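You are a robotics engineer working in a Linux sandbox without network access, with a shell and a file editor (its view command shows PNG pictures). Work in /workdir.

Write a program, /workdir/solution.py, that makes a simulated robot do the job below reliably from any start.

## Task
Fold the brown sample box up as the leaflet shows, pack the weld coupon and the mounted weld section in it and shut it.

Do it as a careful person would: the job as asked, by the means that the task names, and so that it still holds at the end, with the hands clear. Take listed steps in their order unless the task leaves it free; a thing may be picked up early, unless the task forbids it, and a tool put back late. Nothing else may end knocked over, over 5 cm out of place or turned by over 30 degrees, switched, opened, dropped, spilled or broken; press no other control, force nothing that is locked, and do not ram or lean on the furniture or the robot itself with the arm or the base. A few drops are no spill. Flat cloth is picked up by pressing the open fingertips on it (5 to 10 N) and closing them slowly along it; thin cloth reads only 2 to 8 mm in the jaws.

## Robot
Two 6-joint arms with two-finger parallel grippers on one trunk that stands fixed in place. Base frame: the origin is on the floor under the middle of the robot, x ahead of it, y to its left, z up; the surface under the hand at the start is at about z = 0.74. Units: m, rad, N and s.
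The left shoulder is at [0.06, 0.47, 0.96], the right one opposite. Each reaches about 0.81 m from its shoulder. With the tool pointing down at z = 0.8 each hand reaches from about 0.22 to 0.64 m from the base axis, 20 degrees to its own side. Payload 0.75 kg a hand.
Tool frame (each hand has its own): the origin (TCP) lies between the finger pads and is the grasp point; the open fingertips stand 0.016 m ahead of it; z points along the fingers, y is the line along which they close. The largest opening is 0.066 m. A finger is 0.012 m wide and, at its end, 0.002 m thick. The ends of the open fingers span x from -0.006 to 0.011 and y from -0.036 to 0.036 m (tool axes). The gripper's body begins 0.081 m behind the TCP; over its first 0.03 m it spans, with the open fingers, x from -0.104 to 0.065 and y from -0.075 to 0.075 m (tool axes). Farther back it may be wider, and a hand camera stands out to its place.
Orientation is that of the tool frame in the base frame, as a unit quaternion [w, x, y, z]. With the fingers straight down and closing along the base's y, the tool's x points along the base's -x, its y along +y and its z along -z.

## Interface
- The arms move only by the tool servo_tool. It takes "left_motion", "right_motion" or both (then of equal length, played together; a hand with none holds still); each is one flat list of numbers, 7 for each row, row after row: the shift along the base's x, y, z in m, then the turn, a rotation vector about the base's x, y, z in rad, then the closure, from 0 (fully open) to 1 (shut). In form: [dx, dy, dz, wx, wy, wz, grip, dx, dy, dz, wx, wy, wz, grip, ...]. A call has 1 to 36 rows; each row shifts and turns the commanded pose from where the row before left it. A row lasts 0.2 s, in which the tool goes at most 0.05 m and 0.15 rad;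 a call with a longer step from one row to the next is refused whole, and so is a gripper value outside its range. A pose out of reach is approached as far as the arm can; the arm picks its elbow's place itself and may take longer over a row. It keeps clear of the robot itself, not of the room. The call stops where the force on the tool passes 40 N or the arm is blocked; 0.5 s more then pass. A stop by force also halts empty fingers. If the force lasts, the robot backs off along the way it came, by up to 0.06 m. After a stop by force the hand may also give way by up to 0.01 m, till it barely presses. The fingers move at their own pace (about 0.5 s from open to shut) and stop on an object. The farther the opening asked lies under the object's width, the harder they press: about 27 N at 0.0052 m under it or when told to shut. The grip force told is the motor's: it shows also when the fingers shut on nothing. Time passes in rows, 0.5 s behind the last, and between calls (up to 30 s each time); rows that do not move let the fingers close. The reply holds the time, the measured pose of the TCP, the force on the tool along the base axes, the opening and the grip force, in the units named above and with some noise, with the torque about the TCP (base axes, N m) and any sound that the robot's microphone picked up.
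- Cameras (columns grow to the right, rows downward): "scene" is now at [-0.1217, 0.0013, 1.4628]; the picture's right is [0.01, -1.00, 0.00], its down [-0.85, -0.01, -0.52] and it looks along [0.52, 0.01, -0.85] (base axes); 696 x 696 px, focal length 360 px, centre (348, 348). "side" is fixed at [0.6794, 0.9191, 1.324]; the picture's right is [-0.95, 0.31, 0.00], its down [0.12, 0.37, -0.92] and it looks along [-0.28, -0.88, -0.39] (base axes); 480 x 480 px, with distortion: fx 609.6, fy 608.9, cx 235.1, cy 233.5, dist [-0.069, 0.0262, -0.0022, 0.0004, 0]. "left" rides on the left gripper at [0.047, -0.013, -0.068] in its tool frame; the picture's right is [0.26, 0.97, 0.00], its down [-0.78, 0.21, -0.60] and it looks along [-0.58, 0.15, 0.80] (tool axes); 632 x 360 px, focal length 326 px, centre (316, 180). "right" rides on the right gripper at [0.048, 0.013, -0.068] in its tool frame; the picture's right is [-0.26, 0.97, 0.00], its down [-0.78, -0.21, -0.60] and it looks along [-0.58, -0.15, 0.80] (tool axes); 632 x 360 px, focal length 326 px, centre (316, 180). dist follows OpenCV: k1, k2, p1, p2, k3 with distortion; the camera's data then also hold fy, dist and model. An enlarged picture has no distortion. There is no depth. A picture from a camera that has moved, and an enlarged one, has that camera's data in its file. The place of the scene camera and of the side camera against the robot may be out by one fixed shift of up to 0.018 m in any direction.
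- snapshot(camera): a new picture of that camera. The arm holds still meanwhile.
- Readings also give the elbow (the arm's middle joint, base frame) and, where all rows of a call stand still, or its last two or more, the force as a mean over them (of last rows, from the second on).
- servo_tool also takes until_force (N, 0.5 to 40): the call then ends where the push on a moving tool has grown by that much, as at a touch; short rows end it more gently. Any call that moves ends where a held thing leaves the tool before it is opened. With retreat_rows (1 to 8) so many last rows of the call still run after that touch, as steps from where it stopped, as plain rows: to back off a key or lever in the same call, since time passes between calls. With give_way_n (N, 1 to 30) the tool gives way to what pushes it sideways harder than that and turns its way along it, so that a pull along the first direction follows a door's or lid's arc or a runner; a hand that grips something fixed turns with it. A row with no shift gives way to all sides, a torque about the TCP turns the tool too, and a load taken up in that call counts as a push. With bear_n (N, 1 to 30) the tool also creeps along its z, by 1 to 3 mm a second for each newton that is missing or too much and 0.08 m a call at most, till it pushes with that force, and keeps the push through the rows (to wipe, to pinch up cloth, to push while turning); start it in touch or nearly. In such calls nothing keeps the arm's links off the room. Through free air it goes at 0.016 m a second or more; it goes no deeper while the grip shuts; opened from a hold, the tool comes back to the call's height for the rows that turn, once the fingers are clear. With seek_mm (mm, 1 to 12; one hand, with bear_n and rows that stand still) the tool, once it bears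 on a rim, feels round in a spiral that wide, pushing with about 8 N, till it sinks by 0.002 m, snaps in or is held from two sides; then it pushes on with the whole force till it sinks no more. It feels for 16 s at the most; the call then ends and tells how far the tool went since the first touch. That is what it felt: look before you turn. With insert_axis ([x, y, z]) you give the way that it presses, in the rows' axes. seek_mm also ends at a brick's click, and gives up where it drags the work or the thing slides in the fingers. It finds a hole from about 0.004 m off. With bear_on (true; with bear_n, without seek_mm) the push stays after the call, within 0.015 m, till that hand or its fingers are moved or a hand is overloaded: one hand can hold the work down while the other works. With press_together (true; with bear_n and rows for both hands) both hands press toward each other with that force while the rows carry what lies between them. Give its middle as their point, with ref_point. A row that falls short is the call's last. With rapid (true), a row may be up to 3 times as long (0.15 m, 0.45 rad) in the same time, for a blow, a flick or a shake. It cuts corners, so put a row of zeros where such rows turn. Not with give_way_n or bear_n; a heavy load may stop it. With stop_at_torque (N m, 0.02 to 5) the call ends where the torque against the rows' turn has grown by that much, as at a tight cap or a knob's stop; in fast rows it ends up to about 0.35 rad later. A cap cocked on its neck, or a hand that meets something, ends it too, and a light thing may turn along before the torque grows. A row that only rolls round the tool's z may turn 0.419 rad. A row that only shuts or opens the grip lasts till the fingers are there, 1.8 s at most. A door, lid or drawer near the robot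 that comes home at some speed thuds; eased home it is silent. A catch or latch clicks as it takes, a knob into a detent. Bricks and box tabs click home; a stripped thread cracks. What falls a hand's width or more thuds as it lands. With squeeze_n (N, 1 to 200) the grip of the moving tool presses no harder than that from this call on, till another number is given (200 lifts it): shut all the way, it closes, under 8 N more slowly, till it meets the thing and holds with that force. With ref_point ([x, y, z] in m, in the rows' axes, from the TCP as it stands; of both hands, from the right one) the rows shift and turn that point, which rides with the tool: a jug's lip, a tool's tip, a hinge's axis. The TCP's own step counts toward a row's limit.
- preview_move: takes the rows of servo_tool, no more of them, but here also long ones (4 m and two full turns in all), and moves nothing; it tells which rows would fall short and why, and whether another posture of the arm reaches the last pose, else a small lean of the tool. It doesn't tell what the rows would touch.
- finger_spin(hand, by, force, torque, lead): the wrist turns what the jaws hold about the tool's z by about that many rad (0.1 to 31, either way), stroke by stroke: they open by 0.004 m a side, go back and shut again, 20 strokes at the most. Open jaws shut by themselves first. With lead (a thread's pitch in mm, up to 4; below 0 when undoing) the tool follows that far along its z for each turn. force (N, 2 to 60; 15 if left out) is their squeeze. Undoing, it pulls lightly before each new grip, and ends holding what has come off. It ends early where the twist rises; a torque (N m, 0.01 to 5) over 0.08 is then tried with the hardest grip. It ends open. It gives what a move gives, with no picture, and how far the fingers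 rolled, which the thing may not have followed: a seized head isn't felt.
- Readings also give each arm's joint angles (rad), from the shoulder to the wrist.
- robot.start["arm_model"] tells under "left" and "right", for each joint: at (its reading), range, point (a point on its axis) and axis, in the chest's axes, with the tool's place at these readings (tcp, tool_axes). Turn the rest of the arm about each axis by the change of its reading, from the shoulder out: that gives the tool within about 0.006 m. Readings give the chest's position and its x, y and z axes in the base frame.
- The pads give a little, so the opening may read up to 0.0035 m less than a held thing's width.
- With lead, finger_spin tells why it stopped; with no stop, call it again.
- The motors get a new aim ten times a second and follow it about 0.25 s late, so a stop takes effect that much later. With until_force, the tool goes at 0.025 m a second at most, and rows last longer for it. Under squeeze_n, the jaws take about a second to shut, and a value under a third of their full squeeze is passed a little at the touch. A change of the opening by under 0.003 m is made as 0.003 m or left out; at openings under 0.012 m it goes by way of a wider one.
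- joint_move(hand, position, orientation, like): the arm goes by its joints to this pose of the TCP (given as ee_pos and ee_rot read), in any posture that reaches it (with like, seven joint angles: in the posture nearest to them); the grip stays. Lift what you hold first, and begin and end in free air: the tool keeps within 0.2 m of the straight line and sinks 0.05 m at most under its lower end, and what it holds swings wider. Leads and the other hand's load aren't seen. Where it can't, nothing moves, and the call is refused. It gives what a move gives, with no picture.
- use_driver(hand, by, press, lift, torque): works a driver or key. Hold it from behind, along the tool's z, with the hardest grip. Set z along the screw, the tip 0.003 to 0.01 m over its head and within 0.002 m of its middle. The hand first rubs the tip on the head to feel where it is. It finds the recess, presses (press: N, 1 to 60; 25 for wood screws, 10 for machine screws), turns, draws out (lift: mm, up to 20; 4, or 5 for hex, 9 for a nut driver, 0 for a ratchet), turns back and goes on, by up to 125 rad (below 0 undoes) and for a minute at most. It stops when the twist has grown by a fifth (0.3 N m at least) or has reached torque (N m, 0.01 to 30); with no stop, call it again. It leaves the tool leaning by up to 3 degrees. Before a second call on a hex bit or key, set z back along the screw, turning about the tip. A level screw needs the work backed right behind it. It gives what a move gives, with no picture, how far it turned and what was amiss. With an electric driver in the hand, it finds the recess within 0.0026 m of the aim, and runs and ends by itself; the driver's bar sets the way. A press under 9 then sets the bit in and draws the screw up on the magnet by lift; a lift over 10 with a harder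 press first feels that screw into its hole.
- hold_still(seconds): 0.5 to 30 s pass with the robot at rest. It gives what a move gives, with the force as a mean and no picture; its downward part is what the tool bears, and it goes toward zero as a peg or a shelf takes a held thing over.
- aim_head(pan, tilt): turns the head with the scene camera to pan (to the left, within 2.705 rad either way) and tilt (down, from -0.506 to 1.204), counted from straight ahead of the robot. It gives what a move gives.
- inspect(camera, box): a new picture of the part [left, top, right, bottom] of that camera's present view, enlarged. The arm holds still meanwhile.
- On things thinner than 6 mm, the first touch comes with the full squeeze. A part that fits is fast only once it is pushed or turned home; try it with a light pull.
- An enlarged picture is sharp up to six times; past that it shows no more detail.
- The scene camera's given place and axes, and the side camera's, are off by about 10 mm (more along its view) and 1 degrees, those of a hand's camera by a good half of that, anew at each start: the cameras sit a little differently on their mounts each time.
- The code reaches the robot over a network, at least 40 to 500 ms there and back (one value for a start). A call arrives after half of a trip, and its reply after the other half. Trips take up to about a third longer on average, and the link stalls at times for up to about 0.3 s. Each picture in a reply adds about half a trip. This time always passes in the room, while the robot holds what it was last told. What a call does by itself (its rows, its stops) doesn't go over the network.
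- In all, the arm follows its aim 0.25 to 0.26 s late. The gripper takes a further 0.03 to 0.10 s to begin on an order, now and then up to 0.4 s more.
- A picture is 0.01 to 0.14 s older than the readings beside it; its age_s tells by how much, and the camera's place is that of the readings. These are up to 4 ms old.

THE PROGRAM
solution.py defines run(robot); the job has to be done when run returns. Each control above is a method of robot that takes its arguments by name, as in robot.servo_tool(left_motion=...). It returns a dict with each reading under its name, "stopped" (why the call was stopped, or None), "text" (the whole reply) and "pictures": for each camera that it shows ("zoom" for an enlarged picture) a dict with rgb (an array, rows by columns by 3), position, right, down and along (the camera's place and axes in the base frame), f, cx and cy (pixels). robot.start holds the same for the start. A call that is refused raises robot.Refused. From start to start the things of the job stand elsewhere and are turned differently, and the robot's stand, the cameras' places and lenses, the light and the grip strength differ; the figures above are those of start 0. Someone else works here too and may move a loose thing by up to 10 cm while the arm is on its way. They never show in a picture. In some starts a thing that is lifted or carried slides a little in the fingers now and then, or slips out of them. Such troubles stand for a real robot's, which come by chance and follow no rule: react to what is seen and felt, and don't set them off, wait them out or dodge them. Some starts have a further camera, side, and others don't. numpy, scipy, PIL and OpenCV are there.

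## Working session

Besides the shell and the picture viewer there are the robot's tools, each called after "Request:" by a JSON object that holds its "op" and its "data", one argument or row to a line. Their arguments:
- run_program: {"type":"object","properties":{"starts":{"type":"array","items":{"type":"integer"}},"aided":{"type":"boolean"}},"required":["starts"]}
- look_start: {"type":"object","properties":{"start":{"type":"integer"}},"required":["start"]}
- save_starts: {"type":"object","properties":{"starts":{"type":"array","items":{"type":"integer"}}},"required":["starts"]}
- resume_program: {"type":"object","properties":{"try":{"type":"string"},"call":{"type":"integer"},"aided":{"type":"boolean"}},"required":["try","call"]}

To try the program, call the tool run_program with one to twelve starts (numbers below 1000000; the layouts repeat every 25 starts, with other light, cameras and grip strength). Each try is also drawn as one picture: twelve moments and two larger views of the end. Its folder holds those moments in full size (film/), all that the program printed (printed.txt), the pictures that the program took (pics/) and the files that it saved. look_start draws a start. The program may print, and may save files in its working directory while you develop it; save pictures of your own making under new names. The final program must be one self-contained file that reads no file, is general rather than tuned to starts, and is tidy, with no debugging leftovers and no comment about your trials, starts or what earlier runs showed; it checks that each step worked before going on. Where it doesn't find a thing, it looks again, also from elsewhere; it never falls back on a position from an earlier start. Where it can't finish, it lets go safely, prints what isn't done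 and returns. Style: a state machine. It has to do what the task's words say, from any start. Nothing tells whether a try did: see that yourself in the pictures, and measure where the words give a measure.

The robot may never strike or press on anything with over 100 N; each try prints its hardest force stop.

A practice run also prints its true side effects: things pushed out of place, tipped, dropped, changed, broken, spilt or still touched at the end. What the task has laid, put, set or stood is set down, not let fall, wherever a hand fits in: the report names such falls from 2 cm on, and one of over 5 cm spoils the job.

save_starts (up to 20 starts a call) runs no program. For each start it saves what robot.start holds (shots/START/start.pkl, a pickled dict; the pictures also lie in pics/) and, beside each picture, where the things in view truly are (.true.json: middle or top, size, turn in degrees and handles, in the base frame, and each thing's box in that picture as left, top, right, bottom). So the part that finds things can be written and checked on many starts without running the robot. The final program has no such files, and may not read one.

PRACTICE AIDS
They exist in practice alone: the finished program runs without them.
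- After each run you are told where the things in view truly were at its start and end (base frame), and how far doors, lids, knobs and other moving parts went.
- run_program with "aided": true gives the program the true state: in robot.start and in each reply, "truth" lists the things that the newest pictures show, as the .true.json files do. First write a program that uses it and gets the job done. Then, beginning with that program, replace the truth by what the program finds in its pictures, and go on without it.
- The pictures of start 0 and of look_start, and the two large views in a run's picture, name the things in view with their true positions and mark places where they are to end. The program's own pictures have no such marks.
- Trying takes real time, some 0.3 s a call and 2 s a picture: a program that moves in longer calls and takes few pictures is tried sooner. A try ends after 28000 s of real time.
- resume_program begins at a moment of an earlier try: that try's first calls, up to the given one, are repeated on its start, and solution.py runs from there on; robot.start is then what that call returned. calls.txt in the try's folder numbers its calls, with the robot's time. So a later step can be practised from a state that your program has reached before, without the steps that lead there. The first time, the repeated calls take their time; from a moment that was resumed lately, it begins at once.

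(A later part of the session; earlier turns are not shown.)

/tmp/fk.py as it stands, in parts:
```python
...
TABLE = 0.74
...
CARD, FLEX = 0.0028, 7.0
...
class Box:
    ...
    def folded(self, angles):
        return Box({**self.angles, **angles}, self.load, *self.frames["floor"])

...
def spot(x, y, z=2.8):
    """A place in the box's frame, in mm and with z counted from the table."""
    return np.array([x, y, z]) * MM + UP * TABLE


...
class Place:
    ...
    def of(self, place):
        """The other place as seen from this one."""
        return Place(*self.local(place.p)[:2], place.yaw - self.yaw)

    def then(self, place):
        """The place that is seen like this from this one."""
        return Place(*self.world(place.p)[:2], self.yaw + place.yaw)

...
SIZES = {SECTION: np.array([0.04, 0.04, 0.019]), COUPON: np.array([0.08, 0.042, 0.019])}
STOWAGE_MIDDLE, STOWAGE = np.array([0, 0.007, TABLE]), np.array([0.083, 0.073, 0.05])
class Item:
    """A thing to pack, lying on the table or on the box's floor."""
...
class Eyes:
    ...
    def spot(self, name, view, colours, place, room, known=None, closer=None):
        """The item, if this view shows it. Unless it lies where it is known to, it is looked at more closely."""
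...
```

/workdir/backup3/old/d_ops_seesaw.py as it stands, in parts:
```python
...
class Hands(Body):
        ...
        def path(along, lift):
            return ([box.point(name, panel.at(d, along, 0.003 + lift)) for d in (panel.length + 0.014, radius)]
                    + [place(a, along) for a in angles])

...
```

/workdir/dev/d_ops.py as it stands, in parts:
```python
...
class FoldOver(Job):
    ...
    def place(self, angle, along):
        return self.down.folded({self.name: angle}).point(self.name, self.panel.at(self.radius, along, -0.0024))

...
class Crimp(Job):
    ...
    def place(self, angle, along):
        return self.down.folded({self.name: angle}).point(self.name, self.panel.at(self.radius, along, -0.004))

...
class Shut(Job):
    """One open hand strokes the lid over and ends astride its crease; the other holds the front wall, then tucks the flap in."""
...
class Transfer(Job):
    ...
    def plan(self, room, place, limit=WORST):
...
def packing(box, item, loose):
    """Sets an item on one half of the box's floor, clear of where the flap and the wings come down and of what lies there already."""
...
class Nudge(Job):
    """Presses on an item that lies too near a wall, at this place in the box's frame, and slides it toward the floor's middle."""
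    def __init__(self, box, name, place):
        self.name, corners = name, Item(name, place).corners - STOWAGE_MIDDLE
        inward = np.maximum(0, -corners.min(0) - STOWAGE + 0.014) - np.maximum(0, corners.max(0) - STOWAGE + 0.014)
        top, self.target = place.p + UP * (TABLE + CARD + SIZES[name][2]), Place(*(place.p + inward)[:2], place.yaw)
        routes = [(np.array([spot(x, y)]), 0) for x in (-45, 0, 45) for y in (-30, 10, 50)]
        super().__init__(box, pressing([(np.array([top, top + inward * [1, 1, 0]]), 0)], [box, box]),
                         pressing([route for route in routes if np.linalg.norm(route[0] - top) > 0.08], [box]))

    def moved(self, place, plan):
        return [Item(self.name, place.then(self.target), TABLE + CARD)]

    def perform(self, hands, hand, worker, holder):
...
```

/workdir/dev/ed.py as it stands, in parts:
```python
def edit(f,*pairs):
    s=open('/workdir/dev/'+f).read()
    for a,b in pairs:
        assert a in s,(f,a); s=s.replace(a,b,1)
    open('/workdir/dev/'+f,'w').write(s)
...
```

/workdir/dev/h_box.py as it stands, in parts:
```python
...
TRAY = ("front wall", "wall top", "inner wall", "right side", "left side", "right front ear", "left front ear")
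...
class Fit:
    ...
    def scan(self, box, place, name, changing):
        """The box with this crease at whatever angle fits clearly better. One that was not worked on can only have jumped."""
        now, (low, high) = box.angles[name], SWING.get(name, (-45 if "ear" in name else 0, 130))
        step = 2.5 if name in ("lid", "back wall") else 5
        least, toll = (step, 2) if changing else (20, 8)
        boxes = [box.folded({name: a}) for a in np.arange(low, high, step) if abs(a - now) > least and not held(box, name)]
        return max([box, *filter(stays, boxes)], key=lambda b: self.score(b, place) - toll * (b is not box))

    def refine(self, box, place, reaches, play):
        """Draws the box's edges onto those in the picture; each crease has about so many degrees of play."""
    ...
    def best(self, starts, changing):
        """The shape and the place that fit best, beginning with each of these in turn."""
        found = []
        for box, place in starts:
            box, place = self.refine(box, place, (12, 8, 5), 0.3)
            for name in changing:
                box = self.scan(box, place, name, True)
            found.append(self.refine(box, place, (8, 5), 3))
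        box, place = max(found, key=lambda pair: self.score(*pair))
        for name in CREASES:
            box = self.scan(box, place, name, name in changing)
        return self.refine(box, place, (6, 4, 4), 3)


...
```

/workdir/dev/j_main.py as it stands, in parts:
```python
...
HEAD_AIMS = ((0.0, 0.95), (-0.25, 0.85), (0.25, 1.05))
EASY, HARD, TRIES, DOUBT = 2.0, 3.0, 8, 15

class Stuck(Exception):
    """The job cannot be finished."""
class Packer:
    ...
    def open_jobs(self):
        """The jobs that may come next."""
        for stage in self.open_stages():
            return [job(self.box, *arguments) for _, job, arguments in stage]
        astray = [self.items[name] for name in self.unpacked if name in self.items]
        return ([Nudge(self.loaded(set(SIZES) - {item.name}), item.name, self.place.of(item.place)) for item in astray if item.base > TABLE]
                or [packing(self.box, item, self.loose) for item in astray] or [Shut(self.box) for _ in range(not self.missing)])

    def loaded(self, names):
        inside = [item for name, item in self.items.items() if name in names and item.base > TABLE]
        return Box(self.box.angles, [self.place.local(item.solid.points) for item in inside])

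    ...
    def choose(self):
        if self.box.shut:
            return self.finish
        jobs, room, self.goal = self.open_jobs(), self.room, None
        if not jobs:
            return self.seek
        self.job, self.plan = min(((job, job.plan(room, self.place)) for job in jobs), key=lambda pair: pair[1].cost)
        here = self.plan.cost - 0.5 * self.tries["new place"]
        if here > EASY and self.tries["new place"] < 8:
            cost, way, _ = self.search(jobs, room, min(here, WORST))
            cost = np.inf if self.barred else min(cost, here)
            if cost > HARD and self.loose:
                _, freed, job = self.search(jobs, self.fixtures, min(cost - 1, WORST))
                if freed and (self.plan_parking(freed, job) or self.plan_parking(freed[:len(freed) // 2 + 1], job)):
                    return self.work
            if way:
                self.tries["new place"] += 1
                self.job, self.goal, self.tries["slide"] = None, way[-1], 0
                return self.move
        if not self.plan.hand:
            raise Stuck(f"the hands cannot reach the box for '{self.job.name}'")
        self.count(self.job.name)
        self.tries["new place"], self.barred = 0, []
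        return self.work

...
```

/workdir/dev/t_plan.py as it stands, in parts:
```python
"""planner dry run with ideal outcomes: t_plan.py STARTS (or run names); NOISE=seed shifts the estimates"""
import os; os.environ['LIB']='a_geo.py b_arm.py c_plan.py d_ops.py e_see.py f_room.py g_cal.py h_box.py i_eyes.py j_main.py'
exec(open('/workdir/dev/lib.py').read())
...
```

```bash
cd /workdir/dev; cat c_plan.py
```

```text
# ---------------------------------------------------------------- choosing how to hold the hands

HOVER, WORST = 0.10, 8.0
HOME = {hand: inverse(hand, np.array([0.27, s * 0.42, 1.03]), frame(-UP, np.array([s * 0.2, 1.0, 0.0])))
        for hand, s in (("left", 1), ("right", -1))}


def tool_directions(tilts, step=15):
    return np.array([[np.sin(t) * np.cos(a), np.sin(t) * np.sin(a), -np.cos(t)]
                     for t in rad(tilts) for a in rad(np.arange(0, 360 if t else 1, step))])


AROUND = np.array([[np.cos(e) * np.cos(a), np.cos(e) * np.sin(a), np.sin(e)]
                   for e in rad(np.arange(-48, 49, 12)) for a in rad(np.arange(0, 360, 12))])


def any_roll(directions, step=30):
    return np.array([frame(z, np.array([0.0, 1.0, 0.0])) @ turn(2, a)
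                     for z in directions for a in rad(np.arange(0, 360, step))])


def overhang(R, side, grip):
    """How far the lowest corner of a fingertip lies under its inner edge."""
    corners = np.vstack([FINGER[s].corners - TIP for s in ((side,) if side else (-1, 1))])
    return -(corners @ R[2]).min()


def crowding(gap, wanted):
    return np.where(gap < 0, np.inf, 4 * np.maximum(0, 1 - gap / wanted) ** 2)


def forearm(hand, q):
    return np.linspace(*forward(hand, q)[3][2:4], 6)


class Room:
    """The table's edges, each an outward normal and an offset, and the things that stand around."""

    def __init__(self, edges=((0, 0, -1),), things=()):
        self.edges, self.things = np.array(edges, float), [PLATFORM, *things]

    def inside(self, points):
        """How far these points lie within the table's edges."""
        return -(points[..., :2] @ self.edges[:, :2].T + self.edges[:, 2]).max(-1)

    def without(self, *things):
        return Room(self.edges, [thing for thing in self.things[1:] if thing not in things])

    def gap(self, points):
        return min(thing.distance(points).min() for thing in self.things)


class Stroke:
    """One way for a hand to do a piece of work: a path for one fingertip or for the middle between both (side 0).

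    The orientation and the grip are given once, or for each step of the path.
    """

    def __init__(self, R, side, grip, path, cost=0.0, **details):
        self.turns, self.grips = np.reshape(R, (-1, 3, 3)), np.atleast_1d(grip)
        self.R, self.side, self.grip, self.path, self.cost = self.turns[0], side, self.grips[0], np.array(path), cost
        self.point = fingertip(side, self.grip)
        self.tcps = self.path - (self.turns @ np.array([fingertip(side, g) for g in self.grips])[..., None])[..., 0]
        self.__dict__.update(details)


class Choices:
    """The strokes that one hand may choose from. For each step of their paths, `boxes` has the box as it will then be."""

    def __init__(self, strokes, boxes, touched, brushing=False):
        self.strokes = list(strokes)
        self.paths = np.array([k.path for k in self.strokes])
        steps = np.r_[np.arange(len(boxes)), 0, -1]
        self.tcps = np.array([k.tcps[steps] for k in self.strokes])
        self.tcps[:, -2:] += UP * HOVER
        self.R, self.grips = np.array([k.turns for k in self.strokes]), self.strokes[0].grips
        if self.R.shape[1] > 1 or len(self.grips) > 1:
            self.R, self.grips = self.R[:, steps % self.R.shape[1]], self.grips[steps % len(self.grips)]
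        self.wrists = self.tcps - self.R[..., 2] * HAND_LENGTH
        self.wrist_terms = np.ascontiguousarray(np.dstack([self.wrists, np.sum(self.wrists ** 2, -1)]).swapaxes(0, 1))
        self.corners = (np.array([hand_corners(g) for g in self.grips]) @ np.swapaxes(self.R, -1, -2)).astype(np.float32)
        low = (self.corners[:, :, :len(PALM_CORNERS), 2].min(2) + self.tcps[..., 2]).min(1) - TABLE
        self.cost = np.array([k.cost for k in self.strokes]) + crowding(low - 0.004, 0.02)
        self.clouds = [(box.cloud(), box.cloud([n for n in PANELS if n not in touched])) for box in boxes]
        if brushing:
            self.clouds[1:] = [(rest, rest) for _, rest in self.clouds[1:]]
        self.checked = np.zeros(len(self.strokes), bool)

    def extent(self, directions, steps, which=slice(None)):
        """How far the hand reaches in each direction during these steps."""
        directions = directions.T.astype(np.float32)
        corners = np.ascontiguousarray(np.moveaxis(self.corners[which], 2, 0))
        reach = (corners.reshape(-1, 3) @ directions).reshape(*corners.shape[:3], directions.shape[1]).max(0)
        return (reach + self.tcps[which].astype(np.float32) @ directions)[:, steps].max(1)

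    def check_box(self, i):
        """Adds the cost of coming near the box, on the way down, at work and on the way up, and returns it."""
        k, palm, finger = self.strokes[i], np.inf, np.inf
        for j, up in [(j, 0) for j in range(len(k.path))] + [(j, up) for j in (0, -1) for up in (0.3, 0.7)]:
            R, grip = k.turns[j % len(k.turns)], k.grips[j % len(k.grips)]
            whole, rest = ((cloud - k.tcps[j] - UP * HOVER * up) @ R for cloud in self.clouds[j])
            whole, rest = (cloud[(abs(cloud - [-0.02, 0, -0.07]) < [0.11, 0.1, 0.1]).all(1)] for cloud in (whole, rest))
            palm = min(palm, palm_gap(whole))
            finger = min(finger, *(finger_gap(side, grip, rest if k.side in (0, side) else whole) for side in (-1, 1)))
        extra = crowding(palm - 0.003, 0.02) + crowding(finger - 0.002, 0.008)
        self.cost[i] += extra
        self.checked[i] = True
        return extra

    def costs(self, hand, places, room, limit=WORST):
        """The cost of each stroke with the box at each of these places in turn, and the joint angles along those under the limit."""
        near = np.flatnonzero(self.cost < limit)
        for place in places:
            shoulder = place.local(SHOULDER[hand])
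            stretch = (self.wrist_terms @ np.r_[-2 * shoulder, 1]).max(0) + shoulder @ shoulder
            near = near[stretch[near] < (UPPER_ARM + FOREARM) ** 2]
        cost = np.full(len(self.cost), np.inf)
        if not len(near):
            return cost, {}
        q = inverse(hand, np.stack([place.world(self.tcps[near]) for place in places], 1),
                    np.array([place.R for place in places])[:, None] @ self.R[near, None])
        strains = strain(q).max(1)
        cost[near] = self.cost[near] + np.maximum(strains[:, :-2].max(1), 0.3 * strains[:, -2:].max(1))
        q, near = q[cost[near] < limit], near[cost[near] < limit]
        chain = q[:, :, np.r_[-2, np.arange(q.shape[2] - 2), -1]]
        jump = np.maximum(*(abs(np.diff(chain, axis=axis)).max((1, 2, 3), initial=0) for axis in (1, 2)))
        gap, paths = np.where(jump > 1.3, -1.0, 1.0), self.paths[near]
        for place in places if len(near) else ():
            gap = np.minimum(gap, np.where(paths[..., 2] < TABLE + 0.012, room.inside(place.world(paths)) - 0.01, 1).min(1))
            for thing in room.things:
                directions, extent = thing.facing
                offset, directions = place.p @ directions.T - extent, directions @ place.R
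                rough = np.minimum((self.tcps[near] @ directions.T).min(1) - 0.1, (self.wrists[near] @ directions.T).min(1) - 0.11)
                close = np.flatnonzero(((rough + offset).max(1) < 0.031) & (gap > 0))
                gap[close] = np.minimum(gap[close], (offset - self.extent(-directions, slice(None), near[close])).max(1))
        cost[near] += crowding(gap - 0.006, 0.025)
        return cost, dict(zip(near, q))


class Plan:
    def __init__(self, cost=np.inf, hand=None, worker=None, holder=None):
        self.cost, self.hand, self.worker, self.holder = cost, hand, worker, holder
        self.strokes = {hand: worker, other(hand): holder} if holder else {hand: worker}


class Job:
    """A piece of work for a working hand and a holding hand, planned in the box's frame.

    The outcome is the box as it should be afterwards.
    Each of the phases names the steps of the worker's and of the holder's path that take place at the same time.
    """

    def __init__(self, outcome, workers, holders=None, phases=((slice(None), slice(None)),)):
        self.outcome, self.workers, self.holders, self.way = outcome, workers, holders, []
        gaps = np.full((len(workers.strokes), 1), np.inf)
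        for steps, held in phases if holders else ():
            reach = holders.extent(-AROUND, held)
            gaps = np.minimum(gaps, [-(reach + row).min(1) for row in workers.extent(AROUND, steps)])
        self.together = crowding(gaps - 0.008, 0.025).astype(np.float32)
        self.sweep = thinned(np.vstack([whole for choices in (workers, holders) if choices for whole, _ in choices.clouds]), 0.012)

    def room(self, room):
        """The room, with only those things in it that the hands have to keep off."""
        return room

    def standing(self, room, place):
        """The cost of the box itself standing here."""
        return crowding(room.gap(place.world(self.sweep)) - 0.002, 0.012) + crowding(room.inside(place.p) - 0.03, 0.05)

    def plan(self, room, *places, limit=WORST):
        """The best pair of strokes; the cost is infinite where there is none under the limit."""
        best, standing = Plan(), max(self.standing(room, place) for place in places)
        for hand in HANDS if standing < limit else ():
            work, joints = self.workers.costs(hand, places, room, limit - standing)
            work += standing
            if work.min() >= limit:
                continue
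            hold, held = np.zeros(1), np.broadcast_to(HOME[other(hand)], (1, 1, 3, 6))
            if self.holders:
                hold, held = self.holders.costs(other(hand), places, room, limit - work.min())
            rows, columns = np.flatnonzero(work < limit - hold.min()), np.flatnonzero(hold < limit - work.min())
            total = self.together[np.ix_(rows, columns)] + work[rows, None] + hold[columns]
            while total.size and total.min() < limit:
                row, column = np.unravel_index(total.argmin(), total.shape)
                i, j = rows[row], columns[column]
                if not self.workers.checked[i]:
                    total[row] += self.workers.check_box(i)
                elif self.holders and not self.holders.checked[j]:
                    total[:, column] += self.holders.check_box(j)
                elif arms_clear({hand: joints[i], other(hand): held[j]}, room):
                    limit = total[row, column]
                    best = Plan(limit, hand, self.workers.strokes[i], self.holders and self.holders.strokes[j])
                else:
                    total[row, column] = np.inf
        return best

    def moved(self, place, plan):
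        """The items that the job moves, as they should lie afterwards."""
        return []

    def give_up(self, hands, plan):
        """Lets go of the box in the middle of the work."""
        hands.move({hand: [dict(grip=stroke.grip, rows=3)] for hand, stroke in plan.strokes.items()})
        hands.let_go(*plan.strokes)

    def best_place(self, room, choices, limit=WORST):
        """Of these places, in the order of their own costs, the one where the job goes best even if the box ends up a little off."""
        best = (limit, None)
        for place, extra in choices:
            if extra >= best[0]:
                break
            cost = self.plan(room, place, limit=best[0] - extra).cost
            for shift in ((0.01, 0, 0.04), (-0.01, 0, -0.04), (0, 0.012, -0.04), (0, -0.012, 0.04)):
                if cost + extra < best[0]:
                    off = Place(*(np.r_[place.p[:2], place.yaw] + shift))
                    cost = max(cost, self.plan(room, off, limit=best[0] - extra).cost)
            if cost + extra < best[0]:
                best = (cost + extra, place)
        return best


def arms_clear(joints, room):
    """Whether the forearms keep off each other and off the things around."""
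    left, right = (np.vstack([forearm(hand, q) for q in joints[hand][[0, -1], [0, -3]]]) for hand in HANDS)
    return np.linalg.norm(left[:, None] - right, axis=-1).min() > 0.11 and room.gap(np.vstack([left, right])) > 0.05


class Routes:
    """The places to which the box can be slid from where it stands, and the shortest way to each that is clear and not barred."""

    STEP, BOUNDS = np.array([0.02, 0.03]), np.array([(0.27, -0.36), (0.62, 0.28)])

    def __init__(self, room, box, place, barred):
        first, last = np.sort(np.vstack([(self.BOUNDS - place.p[:2]) / self.STEP, [0, 0]]).astype(int), axis=0)[[0, -1]]
        cells = np.stack(np.meshgrid(*map(np.arange, first, last + 1), indexing="ij"), -1)
        xy, yaws, cloud = place.p[:2] + cells * self.STEP, place.yaw + rad(np.arange(0, 360, 10)), thinned(box.cloud(), 0.018)
        gaps = np.stack([self.gap(room, cloud, xy, yaw) for yaw in yaws], -1)
        nodes = np.arange(gaps.size).reshape(gaps.shape)
        self.poses = np.c_[np.repeat(xy.reshape(-1, 2), len(yaws), 0), np.tile(yaws, gaps.size // len(yaws))]
        self.start, self.chequered = nodes[(*-first, 0)], np.indices(gaps.shape).sum(0).ravel() % 2 == 0
        toll = np.where(gaps > min(0.003, gaps.flat[self.start] - 0.002), 1 + 3 * np.maximum(0, 1 - gaps / 0.025) ** 2, np.inf).ravel()
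        for place in barred:
            toll[self.apart(place) < 0.028] = np.inf
        links = []
        for move in filter(any, product((-1, 0, 1), repeat=3)):
            within = ((cells + move[:2] >= first) & (cells + move[:2] <= last)).all(-1)
            a, b = nodes[within].ravel(), np.roll(nodes, np.negative(move), (0, 1, 2))[within].ravel()
            links.append(np.c_[a, b, toll[b] * np.linalg.norm(np.r_[self.STEP, 0.026] * move)])
        a, b, length = np.vstack([link[np.isfinite(link[:, 2])] for link in links]).T
        graph = coo_matrix((length, (a.astype(int), b.astype(int))), (gaps.size,) * 2)
        self.lengths, self.before = dijkstra(graph, indices=self.start, return_predecessors=True)

    @staticmethod
    def gap(room, cloud, xy, yaw):
        """How far the box keeps from things, and its weight from the table's edges, at each of these places."""
        R = turn(2, yaw)
        gap = np.minimum(*(room.inside(xy + R[:2, 1] * y) for y in (0, 0.09))) - 0.03
        for thing in room.things:
            apart = np.float32(xy @ thing.planes[:, :2].T)[..., None] + np.float32(thing.planes @ np.c_[cloud @ R.T, np.ones(len(cloud))].T)
            gap = np.minimum(gap, apart.max(-2).min(-1))
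        return gap

    def places(self):
        """The places that can be reached, the nearest first, each with the cost of getting there."""
        order = np.argsort(self.lengths)[1:np.isfinite(self.lengths).sum()]
        order = order[self.chequered[order]]
        return ((Place(*self.poses[node]), 0.6 + 3 * self.lengths[node]) for node in order)

    def apart(self, place):
        return np.linalg.norm(self.poses[:, :2] - place.p[:2], axis=1) + 0.15 * abs(wrap(self.poses[:, 2] - place.yaw))

    def way_to(self, goal):
        apart = self.apart(goal)
        nodes = [np.where(np.isfinite(self.lengths), apart, np.inf).argmin()]
        while nodes[-1] != self.start:
            nodes.append(self.before[nodes[-1]])
        way = [Place(*self.poses[node]) for node in nodes[::-1]]
        return way[:max(1, len(way) - 1)] + [goal] if apart[nodes[0]] < 0.035 else way
```

```bash
cd /workdir/dev; cat > /tmp/e.py <<'EOF'
import sys; sys.path.insert(0,'/workdir/dev')
from ed import *
edit('h_box.py',("""            box = self.scan(box, place, name, name in changing)
        return self.refine(box, place, (6, 4, 4), 3)""","""            box = self.scan(box, place, name, name in changing)
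        return self.refine(box.folded(dict.fromkeys(TRAY * box.rolled, 90.0)), place, (6, 4, 4), 3)"""))
edit('d_ops.py',("""        self.name, corners = name, Item(name, place).corners - STOWAGE_MIDDLE
""","""        self.name, self.item, corners = f"nudge the {name}", name, Item(name, place).corners - STOWAGE_MIDDLE
"""),("""        routes = [(np.array([spot(x, y)]), 0) for x in (-45, 0, 45) for y in (-30, 10, 50)]
""","""        routes = [(np.array([spot(x, y)]), 0) for x in (-45, 0, 45) for y in (-30, 10, 50)]
        routes += [(np.array([[*points.mean(0)[:2], points[:, 2].max() + 0.006]]), 1) for points in box.load]
"""),("""        return [Item(self.name, place.then(self.target), TABLE + CARD)]
""","""        return [Item(self.item, place.then(self.target), TABLE + CARD)]
"""))
edit('j_main.py',("""        return ([Nudge(self.loaded(set(SIZES) - {item.name}), item.name, self.place.of(item.place)) for item in astray if item.base > TABLE]
                or [packing(self.box, item, self.loose) for item in astray] or [Shut(self.box) for _ in range(not self.missing)])
""","""        nudges = [Nudge(self.loaded(set(SIZES) - {item.name}), item.name, self.place.of(item.place)) for item in astray if item.base > TABLE]
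        return ([job for job in nudges if self.tries[job.name] < NUDGES] or [packing(self.box, item, self.loose) for item in self.loose]
                or [Shut(self.box) for _ in range(not self.missing)])
"""),("EASY, HARD, TRIES, DOUBT = 2.0, 3.0, 8, 15","EASY, HARD, TRIES, NUDGES, DOUBT = 2.0, 3.0, 8, 4, 15"),
("""        if not self.plan.hand:
            raise Stuck(f"the hands""","""        if not self.plan.hand and isinstance(self.job, Nudge):
            self.tries[self.job.name] = NUDGES
            return self.choose
        if not self.plan.hand:
            raise Stuck(f"the hands"""))
EOF
python3 /tmp/e.py; cat ed.py; cat t_plan.py | head -60
```

```text
def edit(f,*pairs):
    s=open('/workdir/dev/'+f).read()
    for a,b in pairs:
        assert a in s,(f,a); s=s.replace(a,b,1)
    open('/workdir/dev/'+f,'w').write(s)
def between(f,a,b,new):
    s=open('/workdir/dev/'+f).read(); i=s.index(a); j=s.index(b,i) if b else len(s)
    open('/workdir/dev/'+f,'w').write(s[:i]+new+s[j:])
"""planner dry run with ideal outcomes: t_plan.py STARTS (or run names); NOISE=seed shifts the estimates"""
import os; os.environ['LIB']='a_geo.py b_arm.py c_plan.py d_ops.py e_see.py f_room.py g_cal.py h_box.py i_eyes.py j_main.py'
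exec(open('/workdir/dev/lib.py').read())
import time
R=pickle.load(open('/workdir/dev/rooms2.pkl','rb'))
SH={'right ':'R','left ':'L','front ':'f','back ':'b','inner wall':'roll','mounted weld section':'sec','weld coupon':'cou','side':'s','ear':'e','wing':'w','wall':'w'}
def short(n):
    for a,b in SH.items(): n=n.replace(a,b)
    return n
class Sim(Packer):
    def __init__(s,n):
        c=None
        if not n.isdigit(): c=pickle.load(open(f'/workdir/runs/{n}/state.pkl','rb')); n=n.split('start')[1]
        n=int(n); E,L,T=R[n%25]; s.tries=Counter(); s.box=Box(); b=T['brown sample box']; seed=int(os.environ.get('NOISE',0)); s.rng=np.random.default_rng(n+100*seed)
        G=Place(*s.rng.normal(0,0.005,2)*(seed>0)); L=Place(*(np.array(L)+s.rng.normal(0,[0.004,0.004,0.015])*(seed>0)))
        s.fixtures=Room(E,[Solid(G.then(L).world(LEAFLET),1)])
        if c: G=Place(*c['gauge']); s.fixtures=Room(c['edges'],[Solid(t,1) for t in c['things']])
        s.place=G.then(Place(*b['centre'][:2],rad(b['yaw']))); s.items={k:Item(k,G.then(Place(*T[k]['centre'][:2],rad(T[k]['yaw'])))) for k in SIZES}; s.folded=set(); s.barred=[]; s.eyes=s; s.job=s.goal=None; s.out=[]
    def bare_table(s,spots): return spots[s.fixtures.inside(spots)>0.05]
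    def look(s):
        s.job=None; s.box=Box({k:np.float64(v) for k,v in s.box.angles.items()}); s.box=s.loaded(SIZES)
        return s.move if s.goal and s.place.apart(s.goal)>0.03 else s.choose
    def work(s):
        j,p=s.job,s.plan
        if j.way:
            new=j.way[-1].then(Place(*s.rng.normal(0,0.003,2),s.rng.normal(0,0.02)))
            for k,i in s.items.items():
                if i.base>TABLE: s.items[k]=Item(k,new.then(s.place.of(i.place)),i.base)
            s.place=new; s.out.append(f"{type(j).__name__[0]}{p.cost:.0f}({new.p[0]*100:.0f},{new.p[1]*100:.0f},{deg(new.yaw)%360:.0f})")
        else:
            s.items.update({i.name:i for i in j.moved(s.place,p)})
            s.out.append(('PARK-' if getattr(j,'base',0)==TABLE else '')+f"{short(j.name)}:{p.cost:.1f}")
        s.box=j.outcome; return s.look
    def finish(s): return None
    def run(s):
        st=s.choose; s.t0=time.process_time()
        try:
            while st:
                st=st()
                if len(s.out)>60 or time.process_time()-s.t0>240: raise Stuck('endless')
        except Stuck as e: s.out.append('STUCK '+str(e))
if __name__=='__main__':
  for n in sys.argv[1:]:
    t=time.process_time(); s=Sim(n); s.run(); print(n,f'{time.process_time()-t:.0f}s',' '.join(s.out),flush=True)
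```

```bash
cd /workdir/runs; for d in 05[3-8]_start*; do echo "$d: $(grep -n 'heard' $d/out.txt | sed 's/^\([0-9]*\):\([0-9]*\) \([a-z_]*\).*heard: /\2 \3 /' | tr '\n' ';' | cut -c1-200)"; done; cd ../dev; cat b_arm.py
```

```text
053_start15: 636 touch click, click;
053_start17: 389 perform click, click;
053_start22: 714 touch click, click;
053_start5: 633 touch click, click;
054_start0: 
054_start11: 
054_start20: 
054_start9: 
055_start0: 
055_start11: 
055_start20: 
055_start9: 
056_start0: 458 perform click, click;
056_start11: 412 perform click, click;
056_start20: 469 perform click, click;
056_start9: 
057_start1: 368 perform click, click;
057_start3: 369 perform click, click;
057_start6: 347 perform click, click;
057_start9: 463 perform click, click;
058_start104: 375 perform click, click;
058_start108: 753 press click, click;
058_start112: 352 perform click, click;
058_start113: 398 perform click, click;
058_start116: 473 perform click, click;
058_start118: 366 perform click, click;
058_start119: 462 perform click, click;
058_start121: 374 perform click, click;


# ---------------------------------------------------------------- driving the soft arms

STIFFNESS = np.array([65.0, 250.0, 200.0, 60.0, 100.0, 8.0])
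SAG = np.array([0.0, 2.07, 1.8, 10.5, 3.5, 0.0]) * 1e-3
STICTION = np.array([1.5, 4.7, 6.3, 2.5, 2.4, 1.9]) * 1e-3
LOAD_STICTION = np.array([0.0, 0.96, 0.0, 0.0, 0.0, 0.0]) * 1e-3


def weight_torque(hand, q):
    _, R, axes, places = forward(hand, q)
    elbow, wrist = places[2], places[3]
    links = ((0.3 * SHOULDER[hand] + 0.7 * elbow, 0.9, 2), ((elbow + wrist) / 2, 1.2, 3), (wrist + R[:, 2] * 0.09, 0.9, 6))
    return sum(np.sum(axes * np.cross(centre - places, -UP * 9.81 * mass), 1) * (np.arange(6) < joints)
               for centre, mass, joints in links)


def joint_steps(corners):
    return np.vstack([np.linspace(a, b, int(np.abs((b - a) / [0.06, 0.07, 0.1, 0.13, 0.13, 0.13]).max()) + 2)[1:]
                      for a, b in zip(corners, corners[1:])])


def truly(hand, faults, p, R):
    """Where the tool is when it reads this pose. The faults are those of the joints, the shoulder's place and lean, and the tool's."""
    q = inverse(hand, p, R)
    (p0, R0), (p1, R1) = forward(hand, q)[:2], forward(hand, q + faults[:6])[:2]
    lean, R = rot([*faults[9:11], 0]), R1 @ R0.T @ R
    return SHOULDER[hand] + faults[6:9] + lean @ (p + p1 - p0 + R @ faults[11:14] - SHOULDER[hand]), lean @ R @ rot(faults[14:])


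def as_read(hand, faults, p, R):
    read = p, R
    for _ in range(3):
        there, turned = truly(hand, faults, *read)
        read = read[0] + p - there, R @ turned.T @ read[1]
    return read


class Trouble(Exception):
    """A move that cannot be made, or did not go as it should."""


class Arm:
    """One arm. Goals are for a point on the tool, in the work's frame; the command leads them by what friction and load take."""

    def __init__(self, hand, reply):
        self.hand, self.point, self.work, self.faults = hand, TIP, Place(), np.zeros(17)
        self.read(reply)
        self.grip = float(np.clip(1 - self.width / OPENING, 0, 1))
        self.restart()

    def read(self, reply):
        w, x, y, z = reply[self.hand + "_ee_rot"]
        self.reading = np.array(reply[self.hand + "_ee_pos"]), Rotation.from_quat([x, y, z, w]).as_matrix()
        self.p, self.R = truly(self.hand, self.faults, *self.reading)
        self.q = inverse(self.hand, *self.reading)
        self.force, self.width = np.array(reply[self.hand + "_force"]), reply[self.hand + "_gripper_width"]

    def calibrate(self, faults):
        self.goal = truly(self.hand, faults, *as_read(self.hand, self.faults, *self.goal))
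        self.faults = faults
        self.p, self.R = truly(self.hand, faults, *self.reading)

    def restart(self):
        """Reckons anew what the arm is commanded to, from where it rests and what it bears."""
        self.goal, self.push, self.lag, self.bias = (self.p, self.R), np.zeros(3), np.zeros(6), np.zeros(6)
        self.command = self.command_for(self.q, -UP * max(0, self.force[2] - 3))

    def command_for(self, q, push):
        p, R = as_read(self.hand, self.faults, *self.goal)
        weight = weight_torque(self.hand, q)
        lead = ((STICTION + LOAD_STICTION * abs(weight)) * self.lag - SAG * weight
                + jacobian(self.hand, q, p + R @ self.point)[:3].T @ push / STIFFNESS)
        lead = self.bias + jacobian(self.hand, q, p) @ lead
        return p + lead[:3], rot(lead[3:]) @ R

    @property
    def tip(self):
        return self.work.local(self.p + self.R @ self.point)

    @property
    def aim(self):
        return self.work.local(self.goal[0] + self.goal[1] @ self.point)

    @property
    def error(self):
        return self.tip - self.aim

    def register(self):
        """In free air, takes what is left of the error as a mistake about the pose that the robot was commanded to."""
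        self.command = (self.command[0] + self.p - self.goal[0], self.command[1] @ self.goal[1].T @ self.R)
        self.goal = (self.p, self.R)

    def anchor(self, mask=np.eye(3)):
        """Takes the place where the tool has been stopped as its goal."""
        self.goal = (self.goal[0] + self.work.R @ mask @ self.error, self.goal[1])

    def correct(self, gain=0.9, mask=np.eye(3)):
        twist = rotvec(self.goal[1] @ self.R.T) * gain
        self.bias = self.bias + np.r_[-gain * self.work.R @ mask @ self.error - np.cross(twist, self.R @ self.point), twist]

    def joint_way(self, goals, grip):
        """Waypoints that carry the arm through these joint angles, along straight lines in joint space."""
        poses = [forward(self.hand, q)[:2] for q in joint_steps([inverse(self.hand, *self.goal), *goals])]
        return [dict(to=self.work.local(p + R @ self.point), R=self.work.R.T @ R, grip=grip, step=0.05)
                for p, R in poses]

    def rows(self, way):
        """Rows for a list of waypoints (to, R, grip, push, and step or rows to pace them), each with its waypoint's number and the state after it."""
        rows = []
        q = inverse(self.hand, *self.goal)
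        for number, w in enumerate(way):
            R, push, grip = self.goal[1], self.push, self.grip
            start = self.goal[0] + R @ self.point
            shift = self.work.R @ (w["to"] - self.aim) if "to" in w else np.zeros(3)
            swing = rotvec(self.work.R @ w["R"] @ R.T) if "R" in w else np.zeros(3)
            n = int(max(w.get("rows", 1), np.ceil(np.linalg.norm(shift) / w.get("step", 0.04) - 1e-6),
                        np.ceil(np.linalg.norm(swing) / 0.13 - 1e-6)))
            for k in np.arange(1, n + 1) / n:
                tip, Rk = start + shift * k, rot(swing * k) @ R
                self.goal = (tip - Rk @ self.point, Rk)
                self.push = push + (w.get("push", push) - push) * k
                self.grip = grip + (w.get("grip", grip) - grip) * k
                before, q = q, inverse(self.hand, *self.goal)
                self.lag = np.clip(self.lag + (q - before) / 0.003, -1, 1)
                if "heading" in w:
                    motion = np.linalg.pinv(jacobian(self.hand, q, tip), 0.01) @ np.r_[self.work.R @ w["heading"], 0, 0, 0]
                    self.lag = np.clip(motion * 2, -1, 1)
                command = self.command_for(q, self.work.R @ self.push)
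                d, r = command[0] - self.command[0], rotvec(command[1] @ self.command[1].T)
                parts = int(max(1, np.ceil(np.linalg.norm(d) / 0.0495), np.ceil(np.linalg.norm(r) / 0.149)))
                self.command = command
                rows += [([*d / parts, *r / parts, np.clip(self.grip, 0, 1)], number, (self.goal, self.push, self.grip))] * parts
        return rows


class Body:
    """Both arms, and the calls that move them."""

    def __init__(self, robot):
        self.robot = robot
        self.arms = {hand: Arm(hand, robot.start) for hand in HANDS}
        self.sounds = ""

    def move(self, ways, holding=False, retries=4, **options):
        """Plays the hands' waypoints together. Card that merely brushes both fingers and then leaves them does not end the move."""
        rows = {hand: self.arms[hand].rows(way) for hand, way in ways.items()}
        count = max(map(len, rows.values())) + 1
        for r in rows.values():
            r += [([0.0] * 6 + r[-1][0][6:], *r[-1][1:])] * (count - len(r))
        for first in range(0, count, 36):
            reply = self.robot.servo_tool(**{hand + "_motion": [float(x) for row in r[first:first + 36] for x in row[0]]
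                                             for hand, r in rows.items()}, **options)
            self.update(reply, ways)
            if not reply["stopped"]:
                continue
            row, rest = re.search(r"row (\d+).*the held thing left", reply["stopped"]), {}
            for hand, arm in self.arms.items():
                last, bias = dict(to=arm.aim, R=arm.work.R.T @ arm.goal[1], grip=arm.grip, push=arm.push), arm.bias
                arm.restart()
                if row and retries and not holding:
                    arm.bias, rest[hand] = bias, [last]
                    if hand in ways:
                        _, number, (arm.goal, arm.push, arm.grip) = rows[hand][min(first + int(row[1]), count) - 1]
                        rest[hand] = ways[hand][number:] + [last]
            if not rest:
                raise Trouble(reply["stopped"])
            return self.move(rest, holding, retries - 1, **options)

    def update(self, reply, hands=()):
        for arm in self.arms.values():
            arm.read(reply)
        self.sounds += reply["text"]

    def settle(self, *hands, within=0.001, tries=3):
        for _ in range(tries):
            astray = [hand for hand in hands if np.linalg.norm(self.arms[hand].error) > within]
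            if not astray:
                return
            for hand in astray:
                self.arms[hand].correct()
            self.move({hand: [{}] for hand in astray})

    def wait(self, seconds):
        self.update(self.robot.hold_still(seconds=seconds))
```

```bash
cd /workdir/dev; awk '/RollFront/{f=1} /Carry/{f=0} f' ../runs/058_start108/out.txt | cut -c1-170 | tail -24; grep -B7 -A3 "heard" ../runs/058_start108/out.txt | cut -c1-170;  for r in 053_start15 053_start22 053_start5; do grep -B3 -A1 "heard" ../runs/$r/out.txt | cut -c1-170; done
```

```text
419 perform l[0 -65 73] e[0 13 7] F[5 -7 8] w55 iw=12.3 wt=24.5 
420 perform l[1 -60 64] e[1 8 2] F[2 -5 6] w56 wt=48.0 
421 perform l[1 -56 54] e[1 1 -4] F[2 -4 6] w56 wt=71.9 
422 perform l[6 -72 68] e[6 6 2] F[-7 4 -1] w56 fw=82.0 iw=4.3 wt=48.9 
423 perform l[6 -61 61] e[6 7 -1] F[4 -5 4] w56 fw=88.4 iw=5.5 wt=61.7 
424 perform l[6 -56 53] e[6 1 -5] F[5 -5 5] w56 Rfe=91.3 fw=90.5 iw=8.0 wt=77.3 
425 perform l[4 -54 42] e[4 -3 -3] F[6 -3 9] w56 Rs=90.1 iw=12.5 wt=98.4 
426 perform l[1 -37 37] e[1 -1 -3] F[5 -7 7] w35 Rfe=90.1 iw=16.8 
427 perform l[2 -38 24] e[2 -1 -4] F[-1 3 7] w33 iw=39.4 
428 perform l[7 -64 2] e[7 7 -4] F[5 -2 11] w34 | r[-4 50 1] e[-4 0 -1] F[0 0 16] iw=50.2 wt=97.1 
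429 perform l[7 -69 3] e[7 9 -3] F[-3 5 -5] w24 fw=88.7 iw=70.2 wt=91.1 
430 perform l[6 -73 4] e[6 5 -2] F[-4 6 -2] w14 iw=105.4 wt=69.7 
431 perform l[4 -75 3] e[4 3 -3] F[9 -8 0] w12 Rs=88.9 fw=90.5 iw=107.3 wt=68.7 box=(444,4,176.0,0) 
432 perform l[4 -73 3] e[4 5 -3] F[-8 8 -5] w14 iw=108.8 wt=69.9 
433 perform l[3 -76 5] e[3 2 -1] F[10 -10 3] w11 iw=109.9 wt=68.5 box=(445,4,176.0,1) 
434 perform l[4 -73 2] e[4 5 -4] F[-5 8 -7] w14 iw=108.7 wt=69.9 box=(444,4,176.0,0) 
435 perform l[1 -75 8] e[1 3 2] F[12 -12 6] w11 bw=1.9 lid=21.3 iw=110.0 wt=68.4 box=(446,3,176.0,2) 
436 perform l[2 -73 4] e[2 5 -2] F[-8 9 -6] w14 bw=0.0 fw=89.5 iw=106.8 box=(445,4,176.0,0) 
437 perform l[0 -76 7] e[0 2 1] F[9 -10 4] w10 bw=1.6 fw=90.5 iw=102.6 wt=77.7 box=(446,3,175.0,1) 
438 perform l[-6 -85 9] e[-6 -7 3] F[3 -7 8] w58 bw=0.1 fw=89.5 iw=100.6 box=(446,2,175.0,0) 
439 let_go l[-8 -81 29] e[-2 3 0] F[-4 4 -4] w60 | r[-6 53 20] e[1 1 -2] F[-5 -4 -3] box=(446,1,175.0,0) 
440 leave l[-7 -81 120] e[-1 3 0] F[-2 1 -4] w60 | r[-7 52 120] e[-1 0 0] F[-1 0 -3]  
441 travel l[186 -408 272] e[0 2 -2] F[-3 2 2] w60 | r[146 431 274] e[-1 0 0] F[-4 -2 0]  
  look 443 (438,-2,175)  fw=90 wt=90 iw=90 Rs=90 Ls=90 | err(0,0,0.3) 
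  item 747 mounted weld section (398,6,0) in err 1mm -0d tilt 0
  item 747 weld coupon (449,80,18) in err 1mm 2d tilt 0
  do 747 t=1684 cpu=228 Shut shut 0.0 (431,38,17)  l dir-90 tilt30 q[-8 5 140 -55 33 22] | r dir90 tilt56 q[33 55 70 68 60 -25] |
748 travel l[-3 275 196] e[-3 0 0] F[0 0 2] | r[-1 -58 148] e[-1 0 2] F[-6 -2 2]  
750 touch r[1 -58 55] e[1 0 1] F[-6 -2 2]  
751 touch r[2 -58 49] e[2 0 1] F[-6 -2 3]  
752 touch r[2 -58 49] e[2 0 4] F[-7 -2 4] iw=99.2 wt=79.8 
753 press r[3 -57 47] e[3 1 -2] F[5 2 20] iw=89.5 wt=89.7 heard: click, click
754 press r[3 -57 46] e[3 1 -3] F[2 3 21] iw=88.0 wt=91.1 
755 perform l[-2 276 98] e[-2 1 2] F[1 0 3]  
756 settle l[-1 275 95] e[-1 0 0] F[0 -1 3] iw=87.1 wt=92.1 
632 travel l[-1 275 194] e[-1 -1 -2] F[0 0 2] | r[0 -59 147] e[0 -1 1] F[-6 -2 0]  
634 touch r[-1 -58 54] e[-1 0 0] F[-5 -2 2]  
635 touch r[0 -57 48] e[0 1 0] F[-5 -2 2]  
636 touch r[0 -57 48] e[0 1 3] F[-7 -2 5] wt=80.5 iw=98.5 box=(420,-5,16.0,0) heard: click, click
637 press r[0 -57 47] e[0 1 -1] F[1 2 20] wt=87.3 iw=91.8 
710 travel l[-2 277 200] e[-2 4 0] F[-5 0 -1] | r[-3 -56 146] e[-3 2 0] F[-1 -4 1]  
712 touch r[-3 -56 54] e[-3 2 0] F[-2 -3 3]  
713 settle r[0 -57 54] e[0 1 0] F[-2 -3 2]  
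714 touch r[1 -56 52] e[1 2 4] F[-2 -3 6] wt=81.1 iw=98.0 heard: click, click
715 touch r[1 -55 52] e[1 3 7] F[-2 -5 10] fw=90.5 Rfe=90.8 Lfe=90.8 box=(360,4,-15.0,0) 
630 touch r[-2 -57 53] e[-2 1 -1] F[-1 -4 3]  
631 settle r[0 -57 54] e[0 1 0] F[0 -1 1]  
632 touch r[1 -56 51] e[1 2 3] F[-1 -2 5] wt=79.4 
633 touch r[1 -55 51] e[1 3 6] F[-1 -4 7] Rfe=90.7 iw=98.5 wt=80.6 Lfe=90.8 heard: click, click
634 press r[1 -56 50] e[1 2 -1] F[1 4 21] Rfe=89.6 iw=95.1 wt=84.0 Lfe=89.6 
```

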